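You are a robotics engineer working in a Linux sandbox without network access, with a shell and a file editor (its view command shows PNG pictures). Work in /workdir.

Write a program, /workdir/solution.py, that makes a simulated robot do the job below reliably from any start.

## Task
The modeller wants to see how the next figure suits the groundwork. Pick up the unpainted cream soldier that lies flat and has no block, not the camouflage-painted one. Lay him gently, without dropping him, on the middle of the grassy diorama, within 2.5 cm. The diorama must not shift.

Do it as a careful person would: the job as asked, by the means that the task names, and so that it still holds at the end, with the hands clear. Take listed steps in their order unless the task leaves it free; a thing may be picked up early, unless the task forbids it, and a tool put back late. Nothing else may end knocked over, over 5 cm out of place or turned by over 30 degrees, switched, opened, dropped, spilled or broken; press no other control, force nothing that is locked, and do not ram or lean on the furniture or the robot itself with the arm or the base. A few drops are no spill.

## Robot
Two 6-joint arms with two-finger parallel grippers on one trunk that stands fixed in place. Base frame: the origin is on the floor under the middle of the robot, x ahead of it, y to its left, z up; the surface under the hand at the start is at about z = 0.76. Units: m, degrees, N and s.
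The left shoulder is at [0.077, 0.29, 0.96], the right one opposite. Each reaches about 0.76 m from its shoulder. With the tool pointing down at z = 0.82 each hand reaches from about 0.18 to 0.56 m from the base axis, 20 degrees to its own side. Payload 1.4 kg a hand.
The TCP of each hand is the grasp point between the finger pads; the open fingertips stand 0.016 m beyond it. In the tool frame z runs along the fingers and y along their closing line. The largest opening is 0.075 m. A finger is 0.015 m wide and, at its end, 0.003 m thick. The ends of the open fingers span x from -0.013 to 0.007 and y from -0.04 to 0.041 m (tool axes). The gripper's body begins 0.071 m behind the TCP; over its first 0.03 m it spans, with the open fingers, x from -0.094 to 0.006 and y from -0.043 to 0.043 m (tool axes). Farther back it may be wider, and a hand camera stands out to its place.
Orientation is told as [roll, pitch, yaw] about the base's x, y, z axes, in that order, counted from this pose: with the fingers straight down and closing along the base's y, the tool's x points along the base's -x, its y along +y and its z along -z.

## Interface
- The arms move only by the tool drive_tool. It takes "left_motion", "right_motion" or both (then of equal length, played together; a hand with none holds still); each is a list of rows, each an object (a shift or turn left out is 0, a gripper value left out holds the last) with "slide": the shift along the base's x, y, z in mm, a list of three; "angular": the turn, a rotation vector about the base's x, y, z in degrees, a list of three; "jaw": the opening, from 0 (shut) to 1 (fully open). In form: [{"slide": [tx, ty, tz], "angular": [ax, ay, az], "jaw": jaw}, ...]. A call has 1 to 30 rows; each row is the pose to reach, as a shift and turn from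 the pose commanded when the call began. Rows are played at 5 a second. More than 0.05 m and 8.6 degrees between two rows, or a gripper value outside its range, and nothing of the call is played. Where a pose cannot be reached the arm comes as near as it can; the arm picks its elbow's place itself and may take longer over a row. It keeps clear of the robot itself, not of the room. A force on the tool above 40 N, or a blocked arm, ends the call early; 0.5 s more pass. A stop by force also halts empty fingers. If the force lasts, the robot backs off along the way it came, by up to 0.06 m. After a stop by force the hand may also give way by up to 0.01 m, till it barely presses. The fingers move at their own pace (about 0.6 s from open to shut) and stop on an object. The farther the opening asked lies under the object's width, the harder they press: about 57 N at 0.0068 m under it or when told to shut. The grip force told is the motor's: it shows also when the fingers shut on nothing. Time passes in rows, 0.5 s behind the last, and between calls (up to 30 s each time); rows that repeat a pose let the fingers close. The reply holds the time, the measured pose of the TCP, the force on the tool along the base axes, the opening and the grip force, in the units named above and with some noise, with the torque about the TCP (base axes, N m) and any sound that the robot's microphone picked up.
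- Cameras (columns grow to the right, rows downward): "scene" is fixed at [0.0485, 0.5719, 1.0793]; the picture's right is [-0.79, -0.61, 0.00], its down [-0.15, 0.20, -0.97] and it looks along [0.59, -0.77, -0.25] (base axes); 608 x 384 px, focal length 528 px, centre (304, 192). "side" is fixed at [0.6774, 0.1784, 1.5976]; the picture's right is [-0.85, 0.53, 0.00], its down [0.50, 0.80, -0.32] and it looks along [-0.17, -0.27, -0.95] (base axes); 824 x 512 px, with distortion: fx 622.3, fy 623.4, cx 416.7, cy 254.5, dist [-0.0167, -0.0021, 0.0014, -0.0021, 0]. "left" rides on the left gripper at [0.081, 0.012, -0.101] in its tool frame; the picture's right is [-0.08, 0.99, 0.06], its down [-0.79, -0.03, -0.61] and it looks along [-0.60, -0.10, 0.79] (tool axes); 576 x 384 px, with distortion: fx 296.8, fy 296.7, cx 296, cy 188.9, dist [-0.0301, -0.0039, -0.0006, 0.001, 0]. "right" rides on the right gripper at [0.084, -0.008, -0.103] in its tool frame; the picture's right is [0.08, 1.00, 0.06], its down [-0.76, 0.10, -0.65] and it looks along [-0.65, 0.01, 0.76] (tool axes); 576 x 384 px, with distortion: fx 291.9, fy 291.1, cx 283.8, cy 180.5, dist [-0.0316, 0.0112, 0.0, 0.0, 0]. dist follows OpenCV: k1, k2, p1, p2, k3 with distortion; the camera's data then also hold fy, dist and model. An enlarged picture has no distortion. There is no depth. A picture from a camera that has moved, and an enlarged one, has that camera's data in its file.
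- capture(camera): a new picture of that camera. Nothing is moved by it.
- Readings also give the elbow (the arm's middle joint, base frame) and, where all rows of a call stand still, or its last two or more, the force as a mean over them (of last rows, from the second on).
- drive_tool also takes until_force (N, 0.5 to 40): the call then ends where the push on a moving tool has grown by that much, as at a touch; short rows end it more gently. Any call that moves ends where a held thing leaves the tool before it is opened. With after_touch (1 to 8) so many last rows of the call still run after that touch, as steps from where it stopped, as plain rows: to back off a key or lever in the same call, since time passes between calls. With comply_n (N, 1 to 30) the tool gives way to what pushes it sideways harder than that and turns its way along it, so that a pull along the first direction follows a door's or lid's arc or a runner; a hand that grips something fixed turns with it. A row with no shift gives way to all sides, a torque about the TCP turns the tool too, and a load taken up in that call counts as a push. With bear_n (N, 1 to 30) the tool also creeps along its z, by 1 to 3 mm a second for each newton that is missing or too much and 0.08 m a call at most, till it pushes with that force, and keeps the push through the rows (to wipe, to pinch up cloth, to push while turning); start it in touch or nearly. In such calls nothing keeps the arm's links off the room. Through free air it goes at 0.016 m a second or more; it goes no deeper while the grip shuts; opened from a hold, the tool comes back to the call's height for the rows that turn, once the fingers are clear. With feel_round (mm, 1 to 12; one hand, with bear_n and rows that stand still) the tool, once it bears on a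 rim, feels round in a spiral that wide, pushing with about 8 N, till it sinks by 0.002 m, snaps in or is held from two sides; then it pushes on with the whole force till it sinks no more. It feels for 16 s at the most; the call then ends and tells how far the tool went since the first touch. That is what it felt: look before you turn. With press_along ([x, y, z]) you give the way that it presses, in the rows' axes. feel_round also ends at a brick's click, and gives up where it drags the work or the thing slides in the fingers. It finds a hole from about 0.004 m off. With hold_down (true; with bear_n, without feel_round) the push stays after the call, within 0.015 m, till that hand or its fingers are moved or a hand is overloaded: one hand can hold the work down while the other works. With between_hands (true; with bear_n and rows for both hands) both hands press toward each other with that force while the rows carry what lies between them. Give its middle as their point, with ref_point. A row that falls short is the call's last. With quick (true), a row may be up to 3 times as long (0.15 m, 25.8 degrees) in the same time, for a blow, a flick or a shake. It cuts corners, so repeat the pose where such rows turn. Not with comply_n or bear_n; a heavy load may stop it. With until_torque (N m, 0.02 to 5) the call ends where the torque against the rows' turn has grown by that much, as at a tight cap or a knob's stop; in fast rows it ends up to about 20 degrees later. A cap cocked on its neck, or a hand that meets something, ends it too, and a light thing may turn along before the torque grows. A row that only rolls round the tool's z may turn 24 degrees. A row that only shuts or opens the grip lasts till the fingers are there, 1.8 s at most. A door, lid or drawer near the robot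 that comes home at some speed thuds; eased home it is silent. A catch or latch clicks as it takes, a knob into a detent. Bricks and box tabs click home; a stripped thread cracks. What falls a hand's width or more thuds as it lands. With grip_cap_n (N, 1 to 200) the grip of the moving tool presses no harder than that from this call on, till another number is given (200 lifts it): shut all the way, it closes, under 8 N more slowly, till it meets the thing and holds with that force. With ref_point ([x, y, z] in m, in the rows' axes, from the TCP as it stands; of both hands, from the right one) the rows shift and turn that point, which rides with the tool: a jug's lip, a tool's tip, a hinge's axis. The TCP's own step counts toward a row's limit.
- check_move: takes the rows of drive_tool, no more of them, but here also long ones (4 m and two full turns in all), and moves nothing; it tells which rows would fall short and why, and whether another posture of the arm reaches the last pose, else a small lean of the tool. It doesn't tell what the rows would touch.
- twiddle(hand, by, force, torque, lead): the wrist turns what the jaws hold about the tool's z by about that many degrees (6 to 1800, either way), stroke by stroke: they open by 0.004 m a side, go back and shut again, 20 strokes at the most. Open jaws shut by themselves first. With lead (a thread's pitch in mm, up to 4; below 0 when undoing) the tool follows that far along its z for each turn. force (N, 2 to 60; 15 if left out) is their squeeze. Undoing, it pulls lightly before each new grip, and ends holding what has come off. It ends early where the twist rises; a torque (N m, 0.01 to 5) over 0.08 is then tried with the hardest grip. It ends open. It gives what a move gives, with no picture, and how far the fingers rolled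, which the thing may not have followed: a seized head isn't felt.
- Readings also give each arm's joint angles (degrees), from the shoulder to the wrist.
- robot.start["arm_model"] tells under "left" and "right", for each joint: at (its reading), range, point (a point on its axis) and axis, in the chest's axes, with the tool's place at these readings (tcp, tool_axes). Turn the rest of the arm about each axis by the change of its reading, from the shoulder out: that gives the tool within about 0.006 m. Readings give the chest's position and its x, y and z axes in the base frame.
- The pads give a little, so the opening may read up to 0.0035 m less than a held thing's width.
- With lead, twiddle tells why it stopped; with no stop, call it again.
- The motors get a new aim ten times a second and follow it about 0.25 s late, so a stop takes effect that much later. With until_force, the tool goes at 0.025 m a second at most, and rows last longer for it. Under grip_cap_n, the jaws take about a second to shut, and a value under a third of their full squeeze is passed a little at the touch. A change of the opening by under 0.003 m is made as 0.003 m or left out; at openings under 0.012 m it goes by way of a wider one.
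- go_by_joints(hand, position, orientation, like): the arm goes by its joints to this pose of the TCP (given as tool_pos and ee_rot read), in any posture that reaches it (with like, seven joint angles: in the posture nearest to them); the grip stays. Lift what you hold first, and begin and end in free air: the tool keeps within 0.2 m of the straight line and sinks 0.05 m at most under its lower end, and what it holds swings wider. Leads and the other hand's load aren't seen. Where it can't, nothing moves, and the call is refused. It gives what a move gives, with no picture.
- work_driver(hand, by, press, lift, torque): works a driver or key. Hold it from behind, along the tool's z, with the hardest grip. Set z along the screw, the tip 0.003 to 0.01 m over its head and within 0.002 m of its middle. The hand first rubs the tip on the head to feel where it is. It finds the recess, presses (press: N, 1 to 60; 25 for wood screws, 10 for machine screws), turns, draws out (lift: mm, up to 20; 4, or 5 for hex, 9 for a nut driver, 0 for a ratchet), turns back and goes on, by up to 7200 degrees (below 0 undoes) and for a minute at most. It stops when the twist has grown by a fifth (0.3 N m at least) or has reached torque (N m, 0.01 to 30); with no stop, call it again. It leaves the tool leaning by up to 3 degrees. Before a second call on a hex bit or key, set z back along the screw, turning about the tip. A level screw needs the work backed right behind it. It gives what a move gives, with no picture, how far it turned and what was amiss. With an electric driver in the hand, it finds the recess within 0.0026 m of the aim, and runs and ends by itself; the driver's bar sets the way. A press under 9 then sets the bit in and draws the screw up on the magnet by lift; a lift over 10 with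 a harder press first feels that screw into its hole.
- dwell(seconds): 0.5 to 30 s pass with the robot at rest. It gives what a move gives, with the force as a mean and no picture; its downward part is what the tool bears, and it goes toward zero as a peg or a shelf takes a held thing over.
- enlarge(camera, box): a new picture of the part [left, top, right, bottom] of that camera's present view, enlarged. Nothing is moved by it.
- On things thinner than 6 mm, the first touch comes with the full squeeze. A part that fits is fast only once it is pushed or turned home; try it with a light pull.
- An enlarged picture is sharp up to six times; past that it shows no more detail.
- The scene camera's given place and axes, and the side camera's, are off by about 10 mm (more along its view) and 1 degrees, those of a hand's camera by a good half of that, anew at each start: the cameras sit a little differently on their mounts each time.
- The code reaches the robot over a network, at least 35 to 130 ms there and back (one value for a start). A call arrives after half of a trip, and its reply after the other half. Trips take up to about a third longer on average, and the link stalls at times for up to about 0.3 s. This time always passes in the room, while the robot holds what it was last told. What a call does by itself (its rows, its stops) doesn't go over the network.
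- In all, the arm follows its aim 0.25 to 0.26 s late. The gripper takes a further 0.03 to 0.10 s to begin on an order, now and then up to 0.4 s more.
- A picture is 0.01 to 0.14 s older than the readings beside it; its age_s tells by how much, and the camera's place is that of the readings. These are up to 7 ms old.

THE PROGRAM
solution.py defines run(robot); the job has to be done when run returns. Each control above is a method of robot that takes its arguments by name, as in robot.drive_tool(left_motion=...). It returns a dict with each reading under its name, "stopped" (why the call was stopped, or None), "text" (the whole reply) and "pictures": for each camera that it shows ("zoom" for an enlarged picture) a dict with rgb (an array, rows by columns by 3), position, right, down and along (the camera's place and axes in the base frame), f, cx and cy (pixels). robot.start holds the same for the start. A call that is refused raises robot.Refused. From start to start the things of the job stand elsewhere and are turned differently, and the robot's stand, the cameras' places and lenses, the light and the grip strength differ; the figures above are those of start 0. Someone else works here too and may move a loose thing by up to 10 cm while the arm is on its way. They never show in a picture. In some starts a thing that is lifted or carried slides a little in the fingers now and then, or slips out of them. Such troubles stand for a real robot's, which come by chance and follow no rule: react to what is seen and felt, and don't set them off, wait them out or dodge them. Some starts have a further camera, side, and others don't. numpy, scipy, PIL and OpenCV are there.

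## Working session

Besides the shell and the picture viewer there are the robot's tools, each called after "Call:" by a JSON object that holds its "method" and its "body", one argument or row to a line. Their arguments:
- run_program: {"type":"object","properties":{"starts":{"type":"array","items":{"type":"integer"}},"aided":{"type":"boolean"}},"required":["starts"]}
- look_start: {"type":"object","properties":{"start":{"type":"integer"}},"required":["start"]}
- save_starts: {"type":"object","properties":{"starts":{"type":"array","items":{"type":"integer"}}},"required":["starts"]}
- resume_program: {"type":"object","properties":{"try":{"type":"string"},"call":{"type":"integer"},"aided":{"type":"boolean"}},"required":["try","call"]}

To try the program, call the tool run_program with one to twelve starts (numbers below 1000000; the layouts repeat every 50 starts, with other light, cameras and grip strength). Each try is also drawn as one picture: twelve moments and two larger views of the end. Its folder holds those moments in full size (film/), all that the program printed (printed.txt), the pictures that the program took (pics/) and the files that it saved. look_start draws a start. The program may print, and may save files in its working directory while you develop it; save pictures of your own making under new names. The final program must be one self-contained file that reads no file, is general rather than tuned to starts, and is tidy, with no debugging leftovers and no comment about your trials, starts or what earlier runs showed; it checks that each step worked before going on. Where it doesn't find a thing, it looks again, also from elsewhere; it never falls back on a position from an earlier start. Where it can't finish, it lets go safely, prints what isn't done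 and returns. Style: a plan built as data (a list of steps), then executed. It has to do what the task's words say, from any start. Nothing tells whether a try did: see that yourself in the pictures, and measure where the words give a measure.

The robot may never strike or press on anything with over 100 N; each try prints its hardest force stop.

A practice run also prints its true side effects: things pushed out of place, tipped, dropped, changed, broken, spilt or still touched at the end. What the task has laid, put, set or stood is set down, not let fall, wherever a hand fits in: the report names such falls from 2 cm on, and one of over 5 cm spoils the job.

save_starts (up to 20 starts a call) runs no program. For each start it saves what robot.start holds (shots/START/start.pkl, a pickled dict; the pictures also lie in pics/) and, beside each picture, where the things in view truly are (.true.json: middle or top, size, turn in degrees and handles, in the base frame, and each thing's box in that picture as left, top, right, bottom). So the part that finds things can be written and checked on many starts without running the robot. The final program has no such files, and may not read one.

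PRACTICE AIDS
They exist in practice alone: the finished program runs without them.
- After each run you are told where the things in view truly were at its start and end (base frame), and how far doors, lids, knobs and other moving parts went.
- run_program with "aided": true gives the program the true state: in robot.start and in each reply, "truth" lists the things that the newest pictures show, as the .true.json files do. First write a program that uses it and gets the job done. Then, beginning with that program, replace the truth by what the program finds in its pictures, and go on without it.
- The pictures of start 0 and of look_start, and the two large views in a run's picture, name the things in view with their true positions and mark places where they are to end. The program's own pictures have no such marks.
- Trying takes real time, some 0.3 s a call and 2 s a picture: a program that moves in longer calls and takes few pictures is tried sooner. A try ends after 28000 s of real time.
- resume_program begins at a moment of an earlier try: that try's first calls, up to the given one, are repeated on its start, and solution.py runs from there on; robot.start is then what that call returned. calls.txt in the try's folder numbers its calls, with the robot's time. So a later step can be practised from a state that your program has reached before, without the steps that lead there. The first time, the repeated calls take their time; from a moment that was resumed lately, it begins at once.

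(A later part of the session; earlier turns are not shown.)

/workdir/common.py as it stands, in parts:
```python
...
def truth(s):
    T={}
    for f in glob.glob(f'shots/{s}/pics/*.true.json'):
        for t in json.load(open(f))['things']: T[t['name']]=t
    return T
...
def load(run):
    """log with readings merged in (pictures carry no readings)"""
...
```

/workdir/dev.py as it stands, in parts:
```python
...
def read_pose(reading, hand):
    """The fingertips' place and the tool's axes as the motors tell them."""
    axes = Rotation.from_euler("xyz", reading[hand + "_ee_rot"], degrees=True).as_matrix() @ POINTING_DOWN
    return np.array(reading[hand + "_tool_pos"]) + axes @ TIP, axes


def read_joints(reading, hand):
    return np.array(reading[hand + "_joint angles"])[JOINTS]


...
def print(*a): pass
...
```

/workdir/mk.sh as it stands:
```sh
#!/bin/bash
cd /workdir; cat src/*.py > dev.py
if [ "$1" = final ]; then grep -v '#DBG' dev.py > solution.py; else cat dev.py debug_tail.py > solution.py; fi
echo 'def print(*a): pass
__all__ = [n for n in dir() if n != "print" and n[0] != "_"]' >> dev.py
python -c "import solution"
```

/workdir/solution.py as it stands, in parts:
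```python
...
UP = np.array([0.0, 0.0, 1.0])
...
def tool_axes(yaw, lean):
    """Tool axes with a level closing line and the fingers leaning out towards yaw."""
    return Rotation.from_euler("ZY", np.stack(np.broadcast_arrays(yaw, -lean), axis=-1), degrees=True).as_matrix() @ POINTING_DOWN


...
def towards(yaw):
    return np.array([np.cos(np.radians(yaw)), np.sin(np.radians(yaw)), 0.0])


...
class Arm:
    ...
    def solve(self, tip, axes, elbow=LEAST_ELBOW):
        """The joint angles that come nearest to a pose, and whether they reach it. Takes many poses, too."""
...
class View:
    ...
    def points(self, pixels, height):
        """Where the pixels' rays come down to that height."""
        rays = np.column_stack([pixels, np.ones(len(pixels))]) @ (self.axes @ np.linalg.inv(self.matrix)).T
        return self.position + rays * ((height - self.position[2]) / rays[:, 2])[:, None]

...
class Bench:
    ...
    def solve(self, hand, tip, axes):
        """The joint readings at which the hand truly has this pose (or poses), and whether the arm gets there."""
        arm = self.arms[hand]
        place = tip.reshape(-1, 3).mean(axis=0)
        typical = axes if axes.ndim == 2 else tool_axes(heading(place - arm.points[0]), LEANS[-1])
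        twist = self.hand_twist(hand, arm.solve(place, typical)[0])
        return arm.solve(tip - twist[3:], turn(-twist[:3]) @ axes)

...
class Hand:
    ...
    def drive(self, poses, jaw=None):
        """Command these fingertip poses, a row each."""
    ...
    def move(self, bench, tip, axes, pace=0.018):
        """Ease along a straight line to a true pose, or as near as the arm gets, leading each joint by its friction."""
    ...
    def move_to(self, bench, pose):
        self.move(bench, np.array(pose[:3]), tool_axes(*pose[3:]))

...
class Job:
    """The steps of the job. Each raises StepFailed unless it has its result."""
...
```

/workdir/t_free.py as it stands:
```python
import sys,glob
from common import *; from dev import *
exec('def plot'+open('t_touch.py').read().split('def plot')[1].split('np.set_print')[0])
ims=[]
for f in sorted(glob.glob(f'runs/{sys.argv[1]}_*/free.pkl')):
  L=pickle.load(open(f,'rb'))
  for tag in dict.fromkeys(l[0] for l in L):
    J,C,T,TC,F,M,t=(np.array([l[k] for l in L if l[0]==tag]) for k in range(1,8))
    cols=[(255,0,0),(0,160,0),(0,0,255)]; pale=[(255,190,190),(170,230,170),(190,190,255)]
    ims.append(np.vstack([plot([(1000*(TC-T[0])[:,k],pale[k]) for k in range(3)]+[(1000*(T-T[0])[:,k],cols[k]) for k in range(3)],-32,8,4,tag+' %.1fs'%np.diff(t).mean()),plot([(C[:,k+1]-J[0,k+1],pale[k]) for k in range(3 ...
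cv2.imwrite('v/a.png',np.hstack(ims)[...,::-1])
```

```bash
cd /workdir && python rep.py 011 | cut -c1-330; python rep.py 013 | cut -c1-250
```

```text
011_start250 [] like ['0.87', '0.85', '0.88', '0.83'] grip [('0.0109', '[-1.7 -0.7  3.4]'), ('0.013', '[0.8 1.8 2.4]')] overs 2 t(-0.4,0.7) t(0.2,0.1) t(-0.5,-0.2) release [-2. -1. -6.] release [-1. -1. -4.] off [-3. -2.] moved {'grassy diorama': [-1.0, 2.0, 0.0]}
011_start263 [] like ['0.0', '0.42', '0.0', '0.68', '0.84', '0.80'] grip [('0.0125', '[-3.2  0.5  1.6]')] overs 1 t(-0.5,-0.1) t(0.,0.9) release [2. 0. 0.] off [ 4. -2.] moved {}
011_start301 [] like ['0.83', '0.82'] grip [('0.0154', '[-3.   0.3  1.9]')] overs 1 t(-0.5,0.6) t(0.6,1.6) release [-1.  1. -1.] off [-2.  1.] moved {'grassy diorama': [-2.0, 1.0, 0.0]}
011_start303 [] like ['0.83', '0.84'] grip [('0.0154', '[-3.1  1.5  3. ]')] overs 1 t(-1.,1.6) t(0.,1.) release [1. 0. 0.] off [ 7. -1.] moved {}
011_start305 [] like ['0.86', '0.85', '0.85'] grip [('0.0145', '[-2.  -1.1  3.2]')] overs 1 t(0.2,-0.) t(0.3,0.5) release [0. 0. 0.] off [ 0. -1.] moved {}
011_start307 [] like ['0.83', '0.85'] grip [('0.0133', '[0.5 0.4 3.3]')] overs 1 t(-0.4,0.3) t(-0.3,1.3) release [ 0.  1. -1.] off [2. 0.] moved {'grassy diorama': [1.0, 0.0, 0.0]}
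011_start309 [] like ['0.86', '0.85'] grip [('0.0141', '[-1.9 -1.5  3.1]')] overs 1 t(-0.1,0.) t(0.5,0.7) release [0. 0. 0.] off [ 0. -1.] moved {}
011_start311 [] like ['0.81', '0.83', '0.83'] grip [('0.0127', '[-1.6 -2.   3.1]')] overs 1 t(-0.4,0.6) t(0.3,1.4) release [ 3. -2. -3.] off [ 0. -3.] moved {'grassy diorama': [1.0, 1.0, 0.0]}
011_start315 [] like ['0.86', '0.86'] grip [('0.0143', '[-1.7 -1.1  2.6]')] overs 1 t(-0.5,0.5) t(0.5,0.) release [0. 1. 1.] off [ 2. -1.] moved {}
011_start317 [] like ['0.86', '0.85'] grip [('0.0109', '[-2.6 -1.5  3.5]')] overs 1 t(-0.2,0.5) t(-0.3,0.2) release [ -6.   7. -10.] off [-9. 11.] moved {'grassy diorama': [1.0, 1.0, 0.0]}
011_start321 [] like ['0.84', '0.85'] grip [('0.0126', '[3.5 0.8 4. ]')] overs 1 t(-0.1,0.9) t(-0.2,1.7) release [ 0. -1.  0.] off [-2. -2.] moved {}
011_start323 [] like ['0.85', '0.84'] grip [('0.0106', '[1.3 0.7 5.4]')] overs 1 t(-0.4,1.1) t(0.5,1.4) release [1. 0. 0.] off [ 0. -1.] moved {'grassy diorama': [0.0, 1.0, 0.0]}
013_start1000 ['r42/0', 'r42/-0'] like ['0.86', '0.85'] grip [('0.014', '[-1.2 -1.2  2.1]')] overs 0 t(-0.1,-0.2) 
013_start1013 ['l42/-29', 'l42/-29'] like ['0.81', '0.78'] grip [('0.0142', '[ 1.5 -0.1  2.6]')] overs 1 t(0.1,0.) t(0.3,0.) 
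013_start2033 ['r42/8', 'r42/8'] like ['0.83', '0.85'] grip [('0.0122', '[-3.6 -3.8  2.5]')] overs 1 t(0.5,0.3) t(-0.2,0.6) 
013_start3042 ['r42/9', 'r42/10'] like ['0.85', '0.84', '0.84'] grip [('0.011', '[-1.6 -1.8  3.7]')] overs 1 t(0.5,0.4) t(-0.8,1.8) 
013_start4025 ['l36/-3', 'l36/-6'] like ['0.82', '0.84', '0.82'] grip [('0.0122', '[-1.4 -0.3  2.9]')] overs 1 t(-0.2,0.6) t(-0.,0.8) 
013_start5026 ['l32/0', 'l36/-1'] like ['0.85', '0.85'] grip [('0.0134', '[-1.  -0.4  2.2]')] overs 1 t(-0.1,0.) t(0.5,0.5) 
013_start6030 ['l32/0', 'l28/-0', 'l36/-3', 'l32/0', 'l36/12', 'l32/11'] like ['0.86', '0.86', '0.85', '0.77', '0.71', '0.70', '0.70', '0.70', '0.82', '0.79', '0.78'] grip [('0.0058', '[-5.1  2.   4. ]'), ('0.013', '[ 1.5 -0.2  3.2]')] overs 1 t(0.4,
013_start7037 ['l32/10', 'l36/7'] like ['0.85', '0.86'] grip [('0.0097', '[ 7.5 -4.7  4.4]')] overs 1 t(-0.2,-0.) t(-0.5,0.8) 
```

```bash
cd /workdir && cat > /tmp/j.py <<'E'
import sys,glob; sys.path.insert(0,'/workdir')
from common import *; from dev import *
np.set_printoptions(suppress=True,linewidth=220,precision=1)
for d in sorted(sum([glob.glob(f'runs/{a}_*/calls.pkl') for a in sys.argv[1:]],[])):
    st,C=pickle.load(open(d,'rb')); prev=None; out=[]; last=None
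    for n,kw,r in C:
        if n!='drive_tool': continue
        h='left' if 'left_motion' in kw else 'right'; rows=kw[h+'_motion']
        if prev is not None and 'jaw' in rows[0] and r[h+'_tool_pos'][2]<.87:
            dz=1000*(read_pose(r,h)[0]-read_pose(prev,h)[0])[2]
            out.append('%s dz %.1f %s'%('close' if rows[0]['jaw']==0 else 'set',dz,(read_joints(r,h)-read_joints(prev,h))[1:4] if rows[0]['jaw']==0 else '')+(' last %.1f'%last if rows[0]['jaw']==0 else ''))
        if prev is not None: last=1000*(read_pose(r,h)[0]-read_pose(prev,h)[0])[2]
        prev=r
    print(d[5:-10],out)
E
python /tmp/j.py 011 013
```

```text
011_start250 ['close dz -0.2 [ 0.   0.1 -0.4] last 1.2', 'close dz -1.8 [ 0.1  0.3 -0.4] last 1.2', 'set dz 0.0 ']
011_start263 ['close dz -1.9 [ 0.1  0.1 -0.1] last 1.1', 'set dz 1.9 ']
011_start301 ['close dz -1.6 [ 0.3 -0.5  0.3] last -2.0', 'set dz -0.8 ']
011_start303 ['close dz -0.0 [ 0.3 -0.7  0.9] last -2.6', 'set dz 1.0 ']
011_start305 ['close dz -1.0 [ 0.1  0.4 -0.8] last 1.2', 'set dz 0.9 ']
011_start307 ['close dz -0.3 [ 0.   0.  -0.2] last 0.1', 'set dz 0.6 ']
011_start309 ['set dz -1.6 ', 'close dz -0.8 [ 0.   0.2 -0.3] last -0.7', 'set dz 0.0 ']
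011_start311 ['close dz -0.5 [ 0.1  0.1 -0.3] last 0.7', 'set dz 1.9 ']
011_start315 ['close dz -0.9 [0.1 0.  0. ] last 0.1', 'set dz 0.4 ']
011_start317 ['close dz -0.3 [0.1 0.  0. ] last -2.6', 'set dz 0.1 ']
011_start321 ['close dz 0.1 [0. 0. 0.] last -1.3', 'set dz -1.0 ']
011_start323 ['close dz 1.9 [-0.1  0.  -0.5] last 0.4', 'set dz -0.6 ']
013_start1000 ['set dz -3.7 ', 'close dz -1.1 [ 0.   0.5 -0.7] last 0.6', 'set dz 1.8 ']
013_start1013 ['close dz -0.6 [ 0.   0.4 -1. ] last -7.3', 'set dz 0.0 ']
013_start2033 ['set dz 0.4 ', 'close dz -1.3 [0.  0.2 0. ] last -0.4', 'set dz 0.7 ']
013_start3042 ['set dz 0.6 ', 'close dz -0.1 [0.1 0.  0. ] last -0.1', 'set dz -0.6 ']
013_start4025 ['set dz -4.0 ', 'close dz -0.1 [ 0.  -0.2  0. ] last 0.9', 'set dz -0.4 ']
013_start5026 ['set dz 0.4 ', 'close dz -1.0 [ 0.   0.3 -0.5] last -3.2', 'set dz -0.9 ']
013_start6030 ['close dz 0.4 [-0.2  0.4 -0.6] last -0.5', 'set dz 0.6 ', 'close dz -0.2 [ 0.   0.1 -0.4] last 1.5', 'set dz -0.0 ']
013_start7037 ['set dz -1.0 ', 'close dz 1.2 [-0.1  0.1 -0.3] last -1.0', 'set dz 0.3 ']
```

```bash
cd /workdir && cat > free_tail.py <<'E'

def _run(robot):
    job = Job(robot); h = job.hands['right']; b = job.bench; L = []
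    job.hands['left'].move_to(b, (0.30, 0.30, 1.07, -30, 25))
    def note(tag): L.append((tag, h.joints, h.arm.solve(*h.command, 20)[0], read_pose(h.reading, 'right')[0], h.command[0], h.reading['right_wrist_force'], h.reading['right_moment'], h.reading['time']))
    for r, step in ((.632, .0004), (.632, .0008), (.60, .0004), (.60, .0008)):
        P = np.r_[(h.arm.points[1] + r * towards(25))[:2], .85], tool_axes(15, 42)
        h.move(b, P[0] + .03 * UP - [.03, 0, 0], P[1]); h.move(b, *P, pace=.008)
        tag = '%.2f %.1f' % (r, step * 1000)
        for _ in range(int(.016 / step)): h.drive([(h.command[0] - step * UP, h.command[1])]); note(tag)
        for _ in range(20): h.drive([(h.command[0] + .001 * UP, h.command[1])]); note(tag)
    pickle.dump(L, open('free.pkl', 'wb'))
E
./mk.sh && cat free_tail.py >> solution.py
```

```text
(no output)
```

Call:
{"method": "run_program", "body": {
  "starts": [1000],
  "aided": true
}}

```text
start 1000: the program ran to its end; ended at 185 s after 209 calls; force stops 0; side effects: none; picture: runs/017_start1000/film.png
truly, at the start (base frame, m): unpainted figurine middle [0.657, -0.081, 0.768], turned -93.0 degrees; grassy diorama middle [0.616, 0.11, 0.771], turned 86.0 degrees; decal water dish middle [0.497, -0.368, 0.773], turned -75.0 degrees; sand decal sheet middle [0.638, -0.173, 0.763], its own corners [[0.576, -0.112, 0.763], [0.566, -0.219, 0.763], [0.702, -0.232, 0.763], [0.711, -0.141, 0.763]], 100% lying open; green decal sheet middle [0.664, -0.188, 0.764], its own corners [[0.596, -0.117, 0.765], [0.584, -0.242, 0.765], [0.732, -0.257, 0.764], [0.745, -0.132, 0.764]], 100% lying open; blue paper towel middle [0.669, -0.039, 0.763], its own corners [[0.572, 0.248, 0.763], [0.518, -0.301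, 0.763], [0.748, -0.324, 0.763], [0.831, 0.222, 0.763]], 100% lying open; red round paint brush middle [0.659, 0.314, 0.762], turned -5.0 degrees; camouflaged figurine middle [0.74, -0.11, 0.794], turned -135.0 degrees; blue mop dusting brush middle [0.661, 0.339, 0.764], turned -6.0 degrees; water warmer switch middle [0.511, -0.48, 0.782], turned to -7.0 degrees (shut -7.0, open 7.0); black flat pigment brush middle [0.663, 0.364, 0.763], turned -7.0 degrees; mixing cup middle [0.63, -0.419, 0.778], turned -67.0 degrees; yellow liner brush middle [0.666, 0.389, 0.762], turned -6.0 degrees; green craft mat middle [0.749, -0.02, 0.761], turned -96.0 degrees; tank crew box lid middle [0.813, -0.157, 0.872], turned to -0.0 degrees (shut 0.0, open 170.0)
truly, at the end (base frame, m): unpainted figurine middle [0.657, -0.081, 0.768], turned -93.0 degrees; grassy diorama middle [0.616, 0.11, 0.771], turned 86.0 degrees; blue paper towel middle [0.669, -0.039, 0.763], its own corners [[0.572, 0.248, 0.763], [0.518, -0.301, 0.763], [0.748, -0.324, 0.763], [0.831, 0.222, 0.763]], 100% lying open; camouflaged figurine middle [0.74, -0.11, 0.794], turned -135.0 degrees; sand decal sheet middle [0.638, -0.173, 0.763], its own corners [[0.576, -0.112, 0.763], [0.566, -0.219, 0.763], [0.702, -0.232, 0.763], [0.711, -0.141, 0.763]], 100% lying open; green craft mat middle [0.749, -0.02, 0.761], turned -96.0 degrees; green decal sheet middle [0.664, -0.188, 0.764], its own corners [[0.596, -0.117, 0.765], [0.584, -0.242, 0.765], [0.732, -0.257, 0.764], [0.745, -0.132, 0.764]], 100% lying open; rust jar lid middle [0.814, -0.068, 0.799], turned -94.0 degrees; dry mud jar lid middle [0.823, -0.029, 0.799], turned -99.0 degrees; rust pigment jar middle [0.816, -0.068, 0.779], turned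 -94.0 degrees; dry mud pigment jar middle [0.824, -0.029, 0.779], turned -99.0 degrees; tank crew box lid middle [0.813, -0.157, 0.872], turned to -0.0 degrees (shut 0.0, open 170.0); dark earth jar lid middle [0.83, 0.017, 0.799], turned -89.0 degrees; tank crew box middle [0.815, -0.157, 0.818], turned -110.0 degrees; dark earth pigment jar middle [0.831, 0.017, 0.779], turned -89.0 degrees; softener cap middle [0.868, 0.083, 0.811], turned -93.0 degrees
truly, parts that move: water warmer switch turns from -7 (shut) to 7 (open) degrees: -7 at the start, -7 to -7 on the way, -7 at the end; tank crew box lid turns from 0 (shut) to 170 (open) degrees: -0 at the start, -0 to -0 on the way, -0 at the end
 cpu 2
```

```bash
cd /workdir && python t_free.py 017
```

```text
(no output)
```

View /workdir/v/a.png

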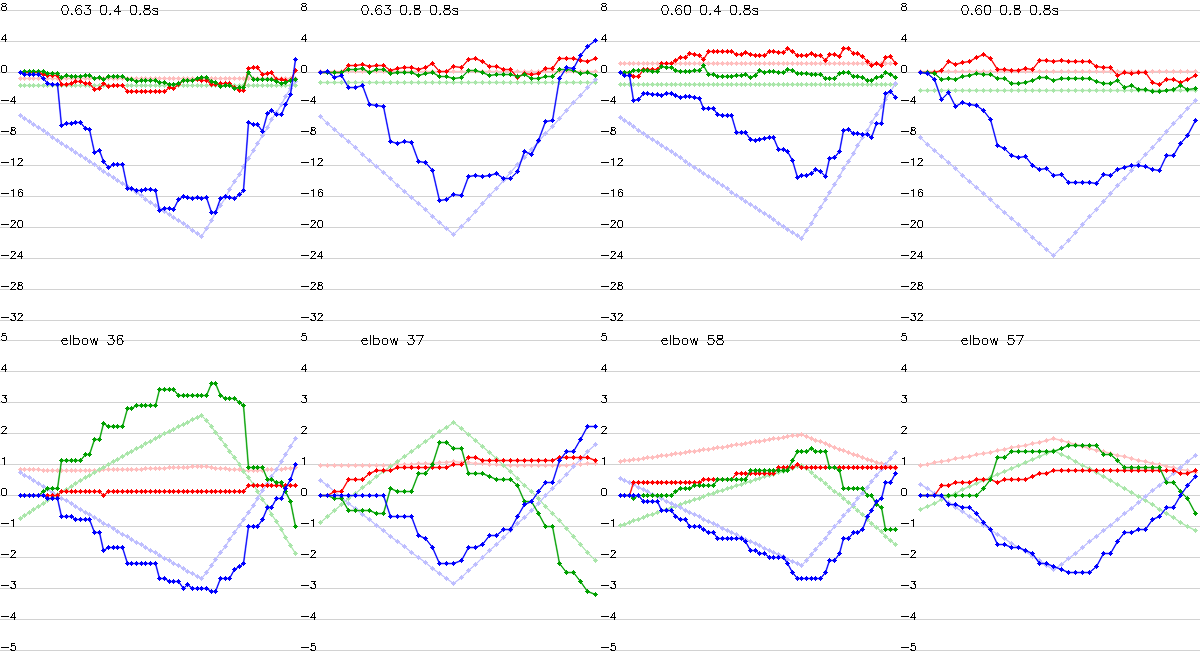

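```bash
cd /workdir && for s in 250 301 311; do echo == $s; grep -E "^--|TRUTH.*(diorama|unpainted)|sink gap|touch gap|Could" runs/011_start$s/out.txt | cut -c1-170 | sed -n '6,40p'; done
```

```text
== 250
-- bring the fingers over him
-- grip him at the hips
sink gap, lag [[34.6 31.8 28.4 23.8 18.2 12.7  7.2  7.1  5.7]
touch gap, lag [[ 1.7 -0.8 -1.6 -1.9 -1.6 -0.4]
   TRUTH 37 unpainted figurine [0.657, -0.078, 0.768] -99.0 90 by [0.    0.003 0.   ]
-- lift him
   TRUTH 38 unpainted figurine [0.655, -0.079, 0.795] -99.0 90 by [-0.002 -0.001  0.027]
-- carry him over the diorama
   TRUTH 39 unpainted figurine [0.543, 0.046, 0.816] -60.0 104 by [-0.112  0.125  0.021]
-- bring him over the middle
   TRUTH 41 unpainted figurine [0.605, 0.101, 0.802] -61.0 86 by [ 0.062  0.055 -0.014]
-- lay him down
   TRUTH 43 unpainted figurine [0.606, 0.101, 0.802] -61.0 86 by [0.001 0.    0.   ]
   TRUTH 44 unpainted figurine [0.605, 0.102, 0.798] -61.0 86 by [-0.001  0.001 -0.004]
   TRUTH 45 unpainted figurine [0.605, 0.102, 0.79] -61.0 86 by [ 0.     0.    -0.008]
   TRUTH 46 unpainted figurine [0.606, 0.102, 0.791] -61.0 86 by [0.001 0.    0.001]
   TRUTH 47 unpainted figurine [0.606, 0.103, 0.79] -61.0 86 by [ 0.     0.001 -0.001]
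   TRUTH 48 unpainted figurine [0.604, 0.102, 0.784] -66.0 87 by [-0.002 -0.001 -0.006]
   TRUTH 49 unpainted figurine [0.605, 0.105, 0.782] -62.0 88 by [ 0.001  0.003 -0.002]
Could not yet lay him down: stopped in row 1 (right hand): the held thing left the tool; the commanded pose is now the measured one.
-- let go
-- survey the bench
-- find the diorama
-- find the cream soldier
-- choose the hand and its way
-- bring the fingers over him
-- grip him at the hips
sink gap, lag [[35.5 34.5 28.8 23.  20.  11.6 10.1  5.1  3.   3.5]
touch gap, lag [[ 1.1 -1.   0.2]
   TRUTH 77 unpainted figurine [0.605, 0.106, 0.786] -68.0 98 by [0.    0.001 0.004]
   TRUTH 77 grassy diorama [0.614, 0.112, 0.771] 86.0 0 by [-0.002  0.002  0.   ]
-- lift him
   TRUTH 78 unpainted figurine [0.606, 0.105, 0.809] -69.0 98 by [ 0.001 -0.001  0.023]
-- carry him over the diorama
   TRUTH 79 unpainted figurine [0.576, 0.124, 0.807] -115.0 103 by [-0.03   0.019 -0.002]
== 301
-- bring the fingers over him
-- grip him at the hips
sink gap, lag [[34.9 33.1 28.7 26.1 20.  14.9 10.5  7.1  5.   4.6  3.6]
touch gap, lag [[ 1.5 -0.5]
   TRUTH 35 unpainted figurine [0.551, -0.088, 0.765] -98.0 90 by [-0.002  0.003  0.001]
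-- lift him
   TRUTH 36 unpainted figurine [0.55, -0.088, 0.795] -98.0 90 by [-0.001  0.     0.03 ]
-- carry him over the diorama
   TRUTH 37 unpainted figurine [0.48, 0.168, 0.804] -110.0 104 by [-0.07   0.256  0.009]
-- bring him over the middle
   TRUTH 39 unpainted figurine [0.531, 0.153, 0.8] -110.0 91 by [ 0.051 -0.015 -0.004]
-- lay him down
   TRUTH 41 unpainted figurine [0.532, 0.152, 0.796] -110.0 91 by [ 0.001 -0.001 -0.004]
   TRUTH 42 unpainted figurine [0.533, 0.152, 0.791] -110.0 91 by [ 0.001  0.    -0.005]
   TRUTH 43 unpainted figurine [0.533, 0.152, 0.786] -110.0 91 by [ 0.     0.    -0.005]
   TRUTH 44 unpainted figurine [0.533, 0.152, 0.784] -110.0 91 by [ 0.     0.    -0.002]
   TRUTH 45 unpainted figurine [0.533, 0.152, 0.783] -110.0 91 by [ 0.     0.    -0.001]
   TRUTH 46 unpainted figurine [0.533, 0.152, 0.782] -110.0 91 by [ 0.     0.    -0.001]
   TRUTH 47 unpainted figurine [0.533, 0.152, 0.781] -110.0 91 by [ 0.     0.    -0.001]
   TRUTH 48 unpainted figurine [0.534, 0.152, 0.78] -110.0 91 by [ 0.001  0.    -0.001]
sink gap, lag [[21.4 17.2 12.6  8.   5.8  4.2  3.3  3.3]
   TRUTH 49 unpainted figurine [0.533, 0.152, 0.78] -112.0 89 by [-0.001  0.     0.   ]
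   TRUTH 49 grassy diorama [0.535, 0.152, 0.767] 86.0 0 by [ 0.     0.    -0.001]
   TRUTH 50 unpainted figurine [0.532, 0.153, 0.781] -113.0 88 by [-0.001  0.001  0.001]
   TRUTH 50 grassy diorama [0.535, 0.151, 0.768] 86.0 0 by [ 0.    -0.001  0.001]
   TRUTH 52 unpainted figurine [0.532, 0.153, 0.78] -113.0 88 by [ 0.     0.    -0.001]
   TRUTH 52 grassy diorama [0.535, 0.151, 0.767] 86.0 0 by [ 0.     0.    -0.001]
touch gap, lag [[1.8 0.8 0.6 0.6 0.6]
   TRUTH 53 unpainted figurine [0.531, 0.154, 0.779] -114.0 90 by [-0.001  0.001 -0.001]
   TRUTH 53 grassy diorama [0.533, 0.153, 0.768] 86.0 0 by [-0.002  0.002  0.001]
-- take the hand away
-- survey the result
-- find the diorama again
-- find the soldier again
-- see him lie on the middle
== 311
-- bring the fingers over him
-- grip him at the hips
sink gap, lag [[33.2 29.9 26.5 22.5 17.8 12.3  9.1  5.9  4.4  3.2]
touch gap, lag [[ 2.1  1.1 -0.8 -1.  -0.4]
   TRUTH 39 unpainted figurine [0.577, -0.161, 0.774] -93.0 89 by [0.001 0.001 0.001]
-- lift him
   TRUTH 40 unpainted figurine [0.577, -0.162, 0.805] -93.0 89 by [ 0.    -0.001  0.031]
-- carry him over the diorama
   TRUTH 41 unpainted figurine [0.528, 0.02, 0.813] -58.0 97 by [-0.049  0.182  0.008]
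-- bring him over the middle
   TRUTH 43 unpainted figurine [0.561, 0.058, 0.809] -57.0 89 by [ 0.033  0.038 -0.004]
-- lay him down
   TRUTH 45 unpainted figurine [0.563, 0.06, 0.81] -57.0 89 by [0.002 0.002 0.001]
   TRUTH 46 unpainted figurine [0.562, 0.059, 0.804] -57.0 89 by [-0.001 -0.001 -0.006]
   TRUTH 47 unpainted figurine [0.562, 0.059, 0.798] -57.0 89 by [ 0.     0.    -0.006]
   TRUTH 48 unpainted figurine [0.562, 0.059, 0.794] -57.0 89 by [ 0.     0.    -0.004]
   TRUTH 49 unpainted figurine [0.563, 0.06, 0.794] -57.0 89 by [0.001 0.001 0.   ]
   TRUTH 50 unpainted figurine [0.562, 0.059, 0.79] -57.0 89 by [-0.001 -0.001 -0.004]
   TRUTH 51 unpainted figurine [0.562, 0.059, 0.788] -57.0 89 by [ 0.     0.    -0.002]
sink gap, lag [[22.6 22.7 17.2 11.   7.6  6.7  3.2]
   TRUTH 53 unpainted figurine [0.561, 0.059, 0.788] -57.0 89 by [-0.001  0.     0.   ]
   TRUTH 54 unpainted figurine [0.561, 0.058, 0.789] -57.0 88 by [ 0.    -0.001  0.001]
   TRUTH 55 unpainted figurine [0.56, 0.058, 0.788] -57.0 88 by [-0.001  0.    -0.001]
   TRUTH 56 unpainted figurine [0.558, 0.056, 0.788] -57.0 88 by [-0.002 -0.002  0.   ]
   TRUTH 56 grassy diorama [0.56, 0.056, 0.776] 18.0 0 by [0.001 0.    0.   ]
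   TRUTH 57 unpainted figurine [0.558, 0.057, 0.789] -58.0 87 by [0.    0.001 0.001]
   TRUTH 57 grassy diorama [0.56, 0.057, 0.776] 18.0 0 by [0.    0.001 0.   ]
   TRUTH 58 unpainted figurine [0.557, 0.056, 0.789] -58.0 87 by [-0.001 -0.001  0.   ]
   TRUTH 58 grassy diorama [0.56, 0.056, 0.776] 18.0 0 by [ 0.    -0.001  0.   ]
   TRUTH 59 grassy diorama [0.56, 0.057, 0.776] 18.0 0 by [0.    0.001 0.   ]
touch gap, lag [[1.5 1.5 1.  2.1 1.  0.7 1.  0.7 0.3]
   TRUTH 60 unpainted figurine [0.56, 0.054, 0.786] -57.0 90 by [ 0.003 -0.002 -0.003]
-- take the hand away
-- survey the result
-- find the diorama again
```

```bash
cd /workdir && grep -n -A22 "^grip" runs/013_start1000/out.txt | cut -c1-220 | head -40; cat > /tmp/k.py <<'E'
import sys,glob; sys.path.insert(0,'/workdir')
from common import *; from dev import *
st,C=pickle.load(open('runs/013_start1000/calls.pkl','rb'))
for i,(n,kw,r) in enumerate(C[-8:]):
    if n=='drive_tool': print(i,len(kw.get('right_motion',[])),r['right_tool_pos'],r['right_ee_rot'],r['right_wrist_force'],r['right_opening'],r['stopped'],repr(r['text'][:230].split('time:')[0]))
E
python /tmp/k.py
```

```text
34:grip 0.014 9.4 [-1.2 -1.2  2.1]
35--- lift him
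36-   moved right 5 [-0.4 -0.4 -2.4] [ 24.4  65.9  47.6  25.4 107.5  14.8]
37--- carry him over the diorama
38-   lay pose short 0.015 lean 46
39-   moved right 28 [ 91.5 -10.8  73.3] [33.5 74.2 32.6 51.2 99.5 -6. ]
40-   ties right [17, 41, 24, 65, 65, 56] surprise [-0.3 -0.2 -0.5] [ 19.2 -39.4   4.6]
41--- bring him over the middle
42-   lay pose short 0.012 lean 46
43-Could not yet bring him over the middle: row 1 steps farther than a row can; nothing moved.
44--- let go
45-The sink is blocked [[ 2.5]
46- [51.8]]
47-Could not yet let go: row 1 steps farther than a row can; nothing moved.
48--- survey the result
49-   moved left 18 [ 0.2 -0.2 -0.2] [20.5 -0.6 80.  85.1 95.9 21.3]
50-Could not yet survey the result: row 1 steps farther than a row can; nothing moved.
51--- let go
52-Could not yet let go: row 1 steps farther than a row can; nothing moved.
53--- survey the result
54-   moved left 5 [ 0.  -0.1 -0.2] [20.5 -0.6 80.  85.1 95.9 21.3]
55-Could not yet survey the result: row 1 steps farther than a row can; nothing moved.
56--- let go
0 0 [0.5563, -0.0113, 0.7837] [-12.6, -20.7, 39.9] [7.5, -4.2, 15.2] 0.0322 None ''
1 0 [0.5562, -0.0112, 0.7837] [-12.6, -20.7, 40.0] [6.8, -6.0, 15.2] 0.0322 None ''
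2 0 [0.5561, -0.011, 0.7837] [-12.6, -20.7, 40.0] [5.9, -4.9, 15.7] 0.0322 None ''
3 0 [0.556, -0.0108, 0.7837] [-12.6, -20.7, 40.0] [6.9, -5.3, 16.1] 0.0322 None ''
4 0 [0.5558, -0.011, 0.7836] [-12.6, -20.7, 40.0] [6.6, -6.0, 15.6] 0.0322 None ''
5 0 [0.5557, -0.0108, 0.7836] [-12.6, -20.7, 40.0] [6.9, -5.5, 15.5] 0.0322 None ''
6 0 [0.5556, -0.0107, 0.7836] [-12.6, -20.7, 40.1] [7.0, -6.0, 16.0] 0.0325 None ''
7 0 [0.5555, -0.0105, 0.7836] [-12.6, -20.7, 40.1] [7.3, -4.7, 14.3] 0.0325 None ''
```

```bash
cd /workdir && grep -B12 -A4 "^grip 0.0058" runs/013_start6030/out.txt | cut -c1-220; grep -B5 "^grip" runs/013_start7037/out.txt runs/013_start1013/out.txt -h | cut -c1-200; ls runs/013_start1000/film runs/013_start1000/pics | head -60 | tr '\n' ' '
```

```text
Route(hand='left', lean=28, grip_yaw=-0.3669351214107657, spot=array([0., 0., 0.]), lay_yaw=-15.750832934331882)
   moved left 15 [-1.1 -0.2  0.8] [ 38.5  64.   44.5  41.8 105.1  27.7]
   ties left [57, 68, 30, 122, 167] surprise [0.2 0.3 0.6] [-4.  -2.6 -0.3]
sight Soldier(hips=array([ 0.5555, -0.0211,  0.7521]), yaw=9.724527162686591, face=1, size=1.091983737530714, likeness=0.8622866891946529) tip [ 0.5435 -0.0214  0.7905]
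   moved left 5 [ 0.3 -0.7  1.3] [ 37.7  67.2  38.5  43.7 104.9  26.5]
   ties left [61, 64, 23, 117, 174, 287] surprise [0.  0.3 0.4] [-4.4 -3.   1. ]
sight Soldier(hips=array([ 0.5589, -0.0222,  0.7514]), yaw=9.248496911088978, face=1, size=1.0915392889877051, likeness=0.8520030474092969) tip [ 0.5555 -0.0214  0.7896]
-- grip him at the hips
sink gap, lag [[34.9 30.8 25.  21.1 16.6 14.1  8.8  7.   4.1]
 [ 6.1  6.9  6.1  7.3  7.8 10.3  9.7 10.5  9.3]]
touch gap, lag [[ 0.6  0.6  0.4]
 [ 0.   0.5 -0.1]]
grip 0.0058 16.8 [-5.1  2.   4. ]
Could not yet grip him at the hips: the fingers do not hold him by his sides.
-- let go
sink gap, lag []
touch gap, lag [[-1.5 -1.3 -1.1 -0.5 -1.3 -0.8 -1.5 -1.  -0.1]
-- grip him at the hips
sink gap, lag [[34.3 29.9 28.2 24.1 18.7 15.5  8.1  5.   5.4  5.3  3.8]
 [ 5.1  5.6  8.9  9.8  9.5 11.3  8.9  8.   9.6 10.7 10.4]]
touch gap, lag [[ 1.5 -1.4 -1.6 -1.2 -1.2 -0.6  0.5 -1.  -0.9  0.8 -0.2]
 [ 0.   0.8  0.3 -0.4  0.4  0.3 -0.5  0.3  0.1 -0.6 -0. ]]
grip 0.0097 26.7 [ 7.5 -4.7  4.4]
--
-- grip him at the hips
sink gap, lag [[31.3 27.2 28.2 23.3 17.  13.4  9.3  7.2]
 [ 4.   4.9 11.1 11.2  9.8 11.2 11.4 12.1]]
touch gap, lag [[0.1]
 [0. ]]
grip 0.0142 8.9 [ 1.5 -0.1  2.6]
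runs/013_start1000/film: 00_0s.png 01_15s.png 02_21s.png 03_32s.png 04_44s.png 05_56s.png 06_62s.png 07_74s.png 08_81s.png 09_97s.png 10_103s.png 11_113s.png  runs/013_start1000/pics: 000_left.json 000_left.png 000_right.json 000_right.png 000_scene.json 000_scene.png 000_side.json 000_side.png 004_zoom.json 004_zoom.png 006_zoom.json 006_zoom.png 011_zoom.json 011_zoom.png 013_zoom.json 013_zoom.png 017_zoom.json 017_zoom.png 018_zoom.json 018_zoom.png 019_zoom.json 019_zoom.png 021_zoom.json 021_zoom.png 027_zoom.json 027_zoom.png 031_zoom.json 031_zoom.png 052_zoom.json 052_zoom.png 
```

View /workdir/runs/013_start1000/film.png

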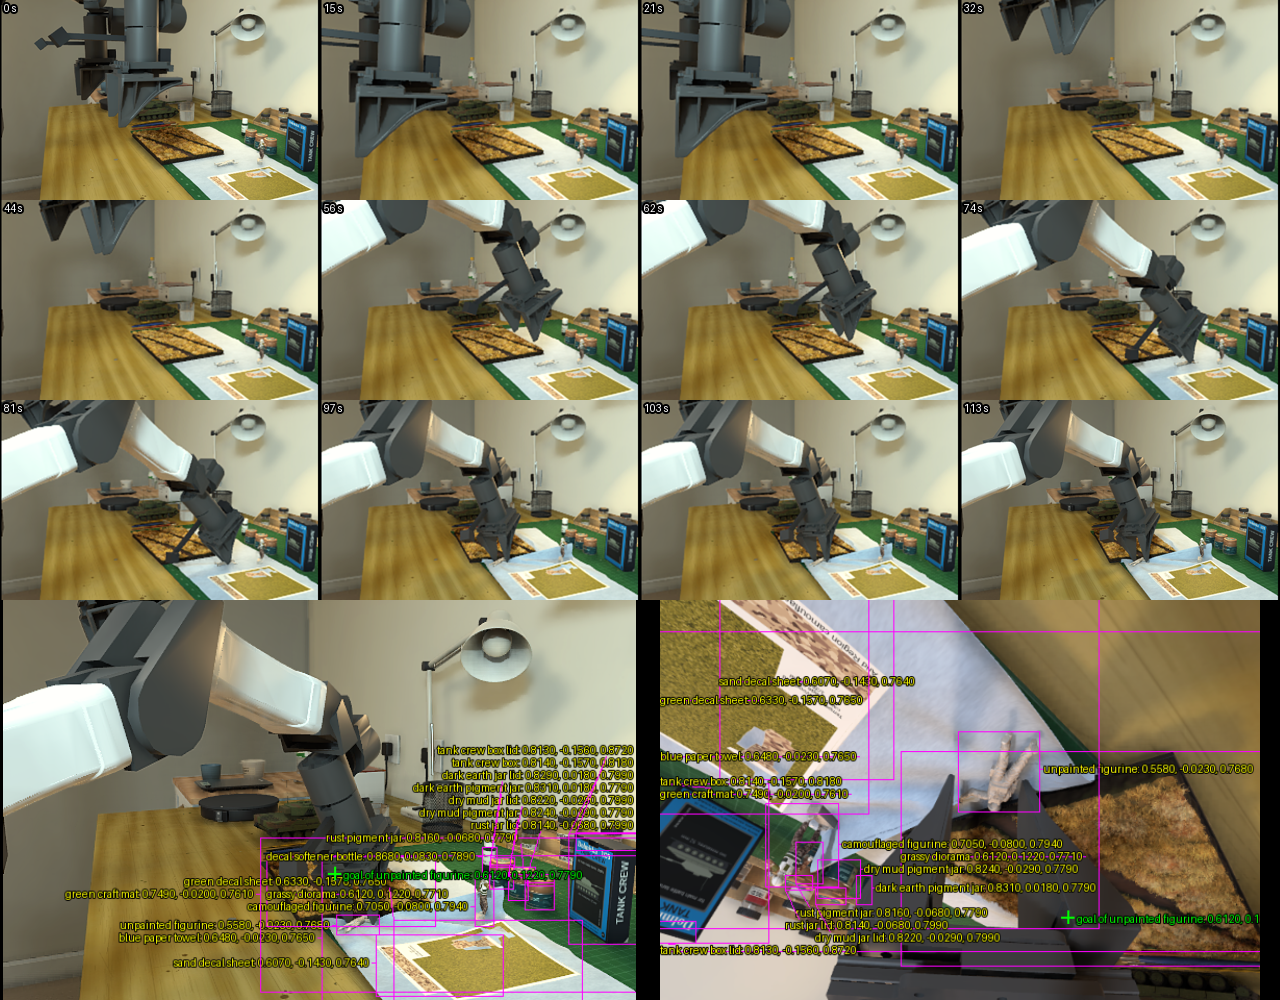

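```bash
cd /workdir && sed -n '1,32p' runs/013_start6030/out.txt | grep -v moved | cut -c1-200; cat runs/013_start6030/printed.txt | head -5 | cut -c1-200; python - <<'E'
from common import *
T=truth(30); print(T['unpainted figurine'],T['grassy diorama']['centre'],T['blue paper towel']['centre'])
E
ls runs/013_start6030 runs/014_start6030; grep -E "sight|offset" runs/014_start6030/out.txt | cut -c1-200; cat t_ties.py
```

```text
-- match the cameras to the fingertips
offset right [-0.0011  0.0028 -0.004 ]
offset left [-0.0026  0.004   0.0013]
-- survey the bench
   ties left [] surprise [0. 0. 0.] [0. 0. 0.]
   ties right [149] surprise [-0.9 -2.6 -3.8] [ 7.3 -8.1  6.7]
survey ties 149
-- find the diorama
   ties left [248, 86] surprise [1.2 0.7 0.5] [-0.6  2.4 -2.1]
diorama left Diorama(middle=array([0.5221, 0.1552, 0.7646]), yaw=107.57393056112355, size=array([0.2477, 0.1754])) [ 0.94  0.79 -0.83]
-- find the cream soldier
guess right Soldier(hips=array([ 0.5524, -0.0369,  0.7516]), yaw=10.577074178585882, face=1, size=1.0154927637288214, likeness=0.8267981708482234) 0.8504263366074128
   ties right [65, 100, 36] surprise [-0.   0.3 -0. ] [-1.1 -0.2 -1. ]
-- choose the hand and its way
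Route(hand='left', lean=32, grip_yaw=0.5151278227954297, spot=array([0., 0., 0.]), lay_yaw=-17.604197762639537)
-- bring the fingers over him
   ties left [88, 124, 70, 99] surprise [ 0.6 -0.6  1.3] [ 5.3  7.5 18.7]
sight Soldier(hips=array([ 0.5487, -0.0202,  0.7544]), yaw=9.633064878589234, face=1, size=1.0747995263966899, likeness=0.8611047488341986) tip [0.51   0.0021 0.8462]
Route(hand='left', lean=28, grip_yaw=-0.3669351214107657, spot=array([0., 0., 0.]), lay_yaw=-15.750832934331882)
   ties left [57, 68, 30, 122, 167] surprise [0.2 0.3 0.6] [-4.  -2.6 -0.3]
sight Soldier(hips=array([ 0.5555, -0.0211,  0.7521]), yaw=9.724527162686591, face=1, size=1.091983737530714, likeness=0.8622866891946529) tip [ 0.5435 -0.0214  0.7905]
   ties left [61, 64, 23, 117, 174, 287] surprise [0.  0.3 0.4] [-4.4 -3.   1. ]
sight Soldier(hips=array([ 0.5589, -0.0222,  0.7514]), yaw=9.248496911088978, face=1, size=1.0915392889877051, likeness=0.8520030474092969) tip [ 0.5555 -0.0214  0.7896]
-- grip him at the hips
Could not yet grip him at the hips: the fingers do not hold him by his sides.
Could not yet bring the fingers over him: the fingers do not come over the soldier.
The soldier lies 0.6 cm from the middle of the diorama. cpu 85
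{'name': 'unpainted figurine', 'centre': [0.543, -0.038, 0.762], 'size': [0.027, 0.009, 0.06], 'yaw': -82.0, 'tilt': 90, 'foot_top_z': [0.757, 0.766], 'box': [105, 202, 119, 212]} [0.52, 0.162, 0.765] [0.547, 0.006, 0.757]
runs/013_start6030:
calls.pkl
calls.txt
film
film.png
out.txt
pics
printed.txt
solution.py

runs/014_start6030:
calls.pkl
calls.txt
film
film.png
out.txt
pics
printed.txt
solution.py
offset right [-0.0014  0.0029 -0.0041]
offset left [-0.0027  0.0046  0.0013]
sight Soldier(hips=array([ 0.545 , -0.0198,  0.7546]), yaw=10.155512618793278, face=1, size=1.1040223874631725, likeness=0.8704889403529592) tip [0.5061 0.0022 0.8479]
sight Soldier(hips=array([ 0.5544, -0.0207,  0.7525]), yaw=10.359530910296561, face=1, size=1.0950826923953407, likeness=0.8664001733036379) tip [ 0.5388 -0.0213  0.791 ]
sight Soldier(hips=array([ 0.5578, -0.0213,  0.7526]), yaw=10.01565834165909, face=1, size=1.0846920974134215, likeness=0.8610465462868993) tip [ 0.5497 -0.0165  0.789 ]
sight Soldier(hips=array([ 0.559 , -0.021 ,  0.7526]), yaw=9.70804953744177, face=1, size=1.0794765036090574, likeness=0.8543941930061223) tip [ 0.5513 -0.014   0.7827]
sight Soldier(hips=array([ 0.559 , -0.0212,  0.7523]), yaw=9.939278161061369, face=1, size=1.0649190289336026, likeness=0.8466090669476102) tip [ 0.5513 -0.0139  0.7801]
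import sys
from t_surv import *
ims=[]
for d in sorted(sum([glob.glob(f'runs/{a}_*') for a in sys.argv[1:]],[])):
  try: S=surveys(d)
  except Exception as e: print(d,e); continue
  for st,V in S[:1]:
    B=Bench({h:Arm(st,h) for h in HANDS}); out=[]
    for k,v in enumerate(V):
        n0=len(B.ties); B.add(v)
        out.append(f"{v.i}{v.hand[0]}{'' if v.full else 'z'}:{[len(t[1]) for t in B.ties[n0:]]}")
        if k==1:
            D=find_diorama(V[0],B.height); B.pin_diorama(D,V[0])
    print(d[5:],' '.join(out[1:]).replace(', ',','))
    g=level_grid(B.diorama.middle-.15,B.diorama.middle+.15,B.diorama.middle[2],.0007)
    for v in (V[2],V[-1]):
        im,sh=v.from_above(g); ims.append(im*sh[...,None])
montage(ims[-12:],'v/a.png',4,(400,400))
```

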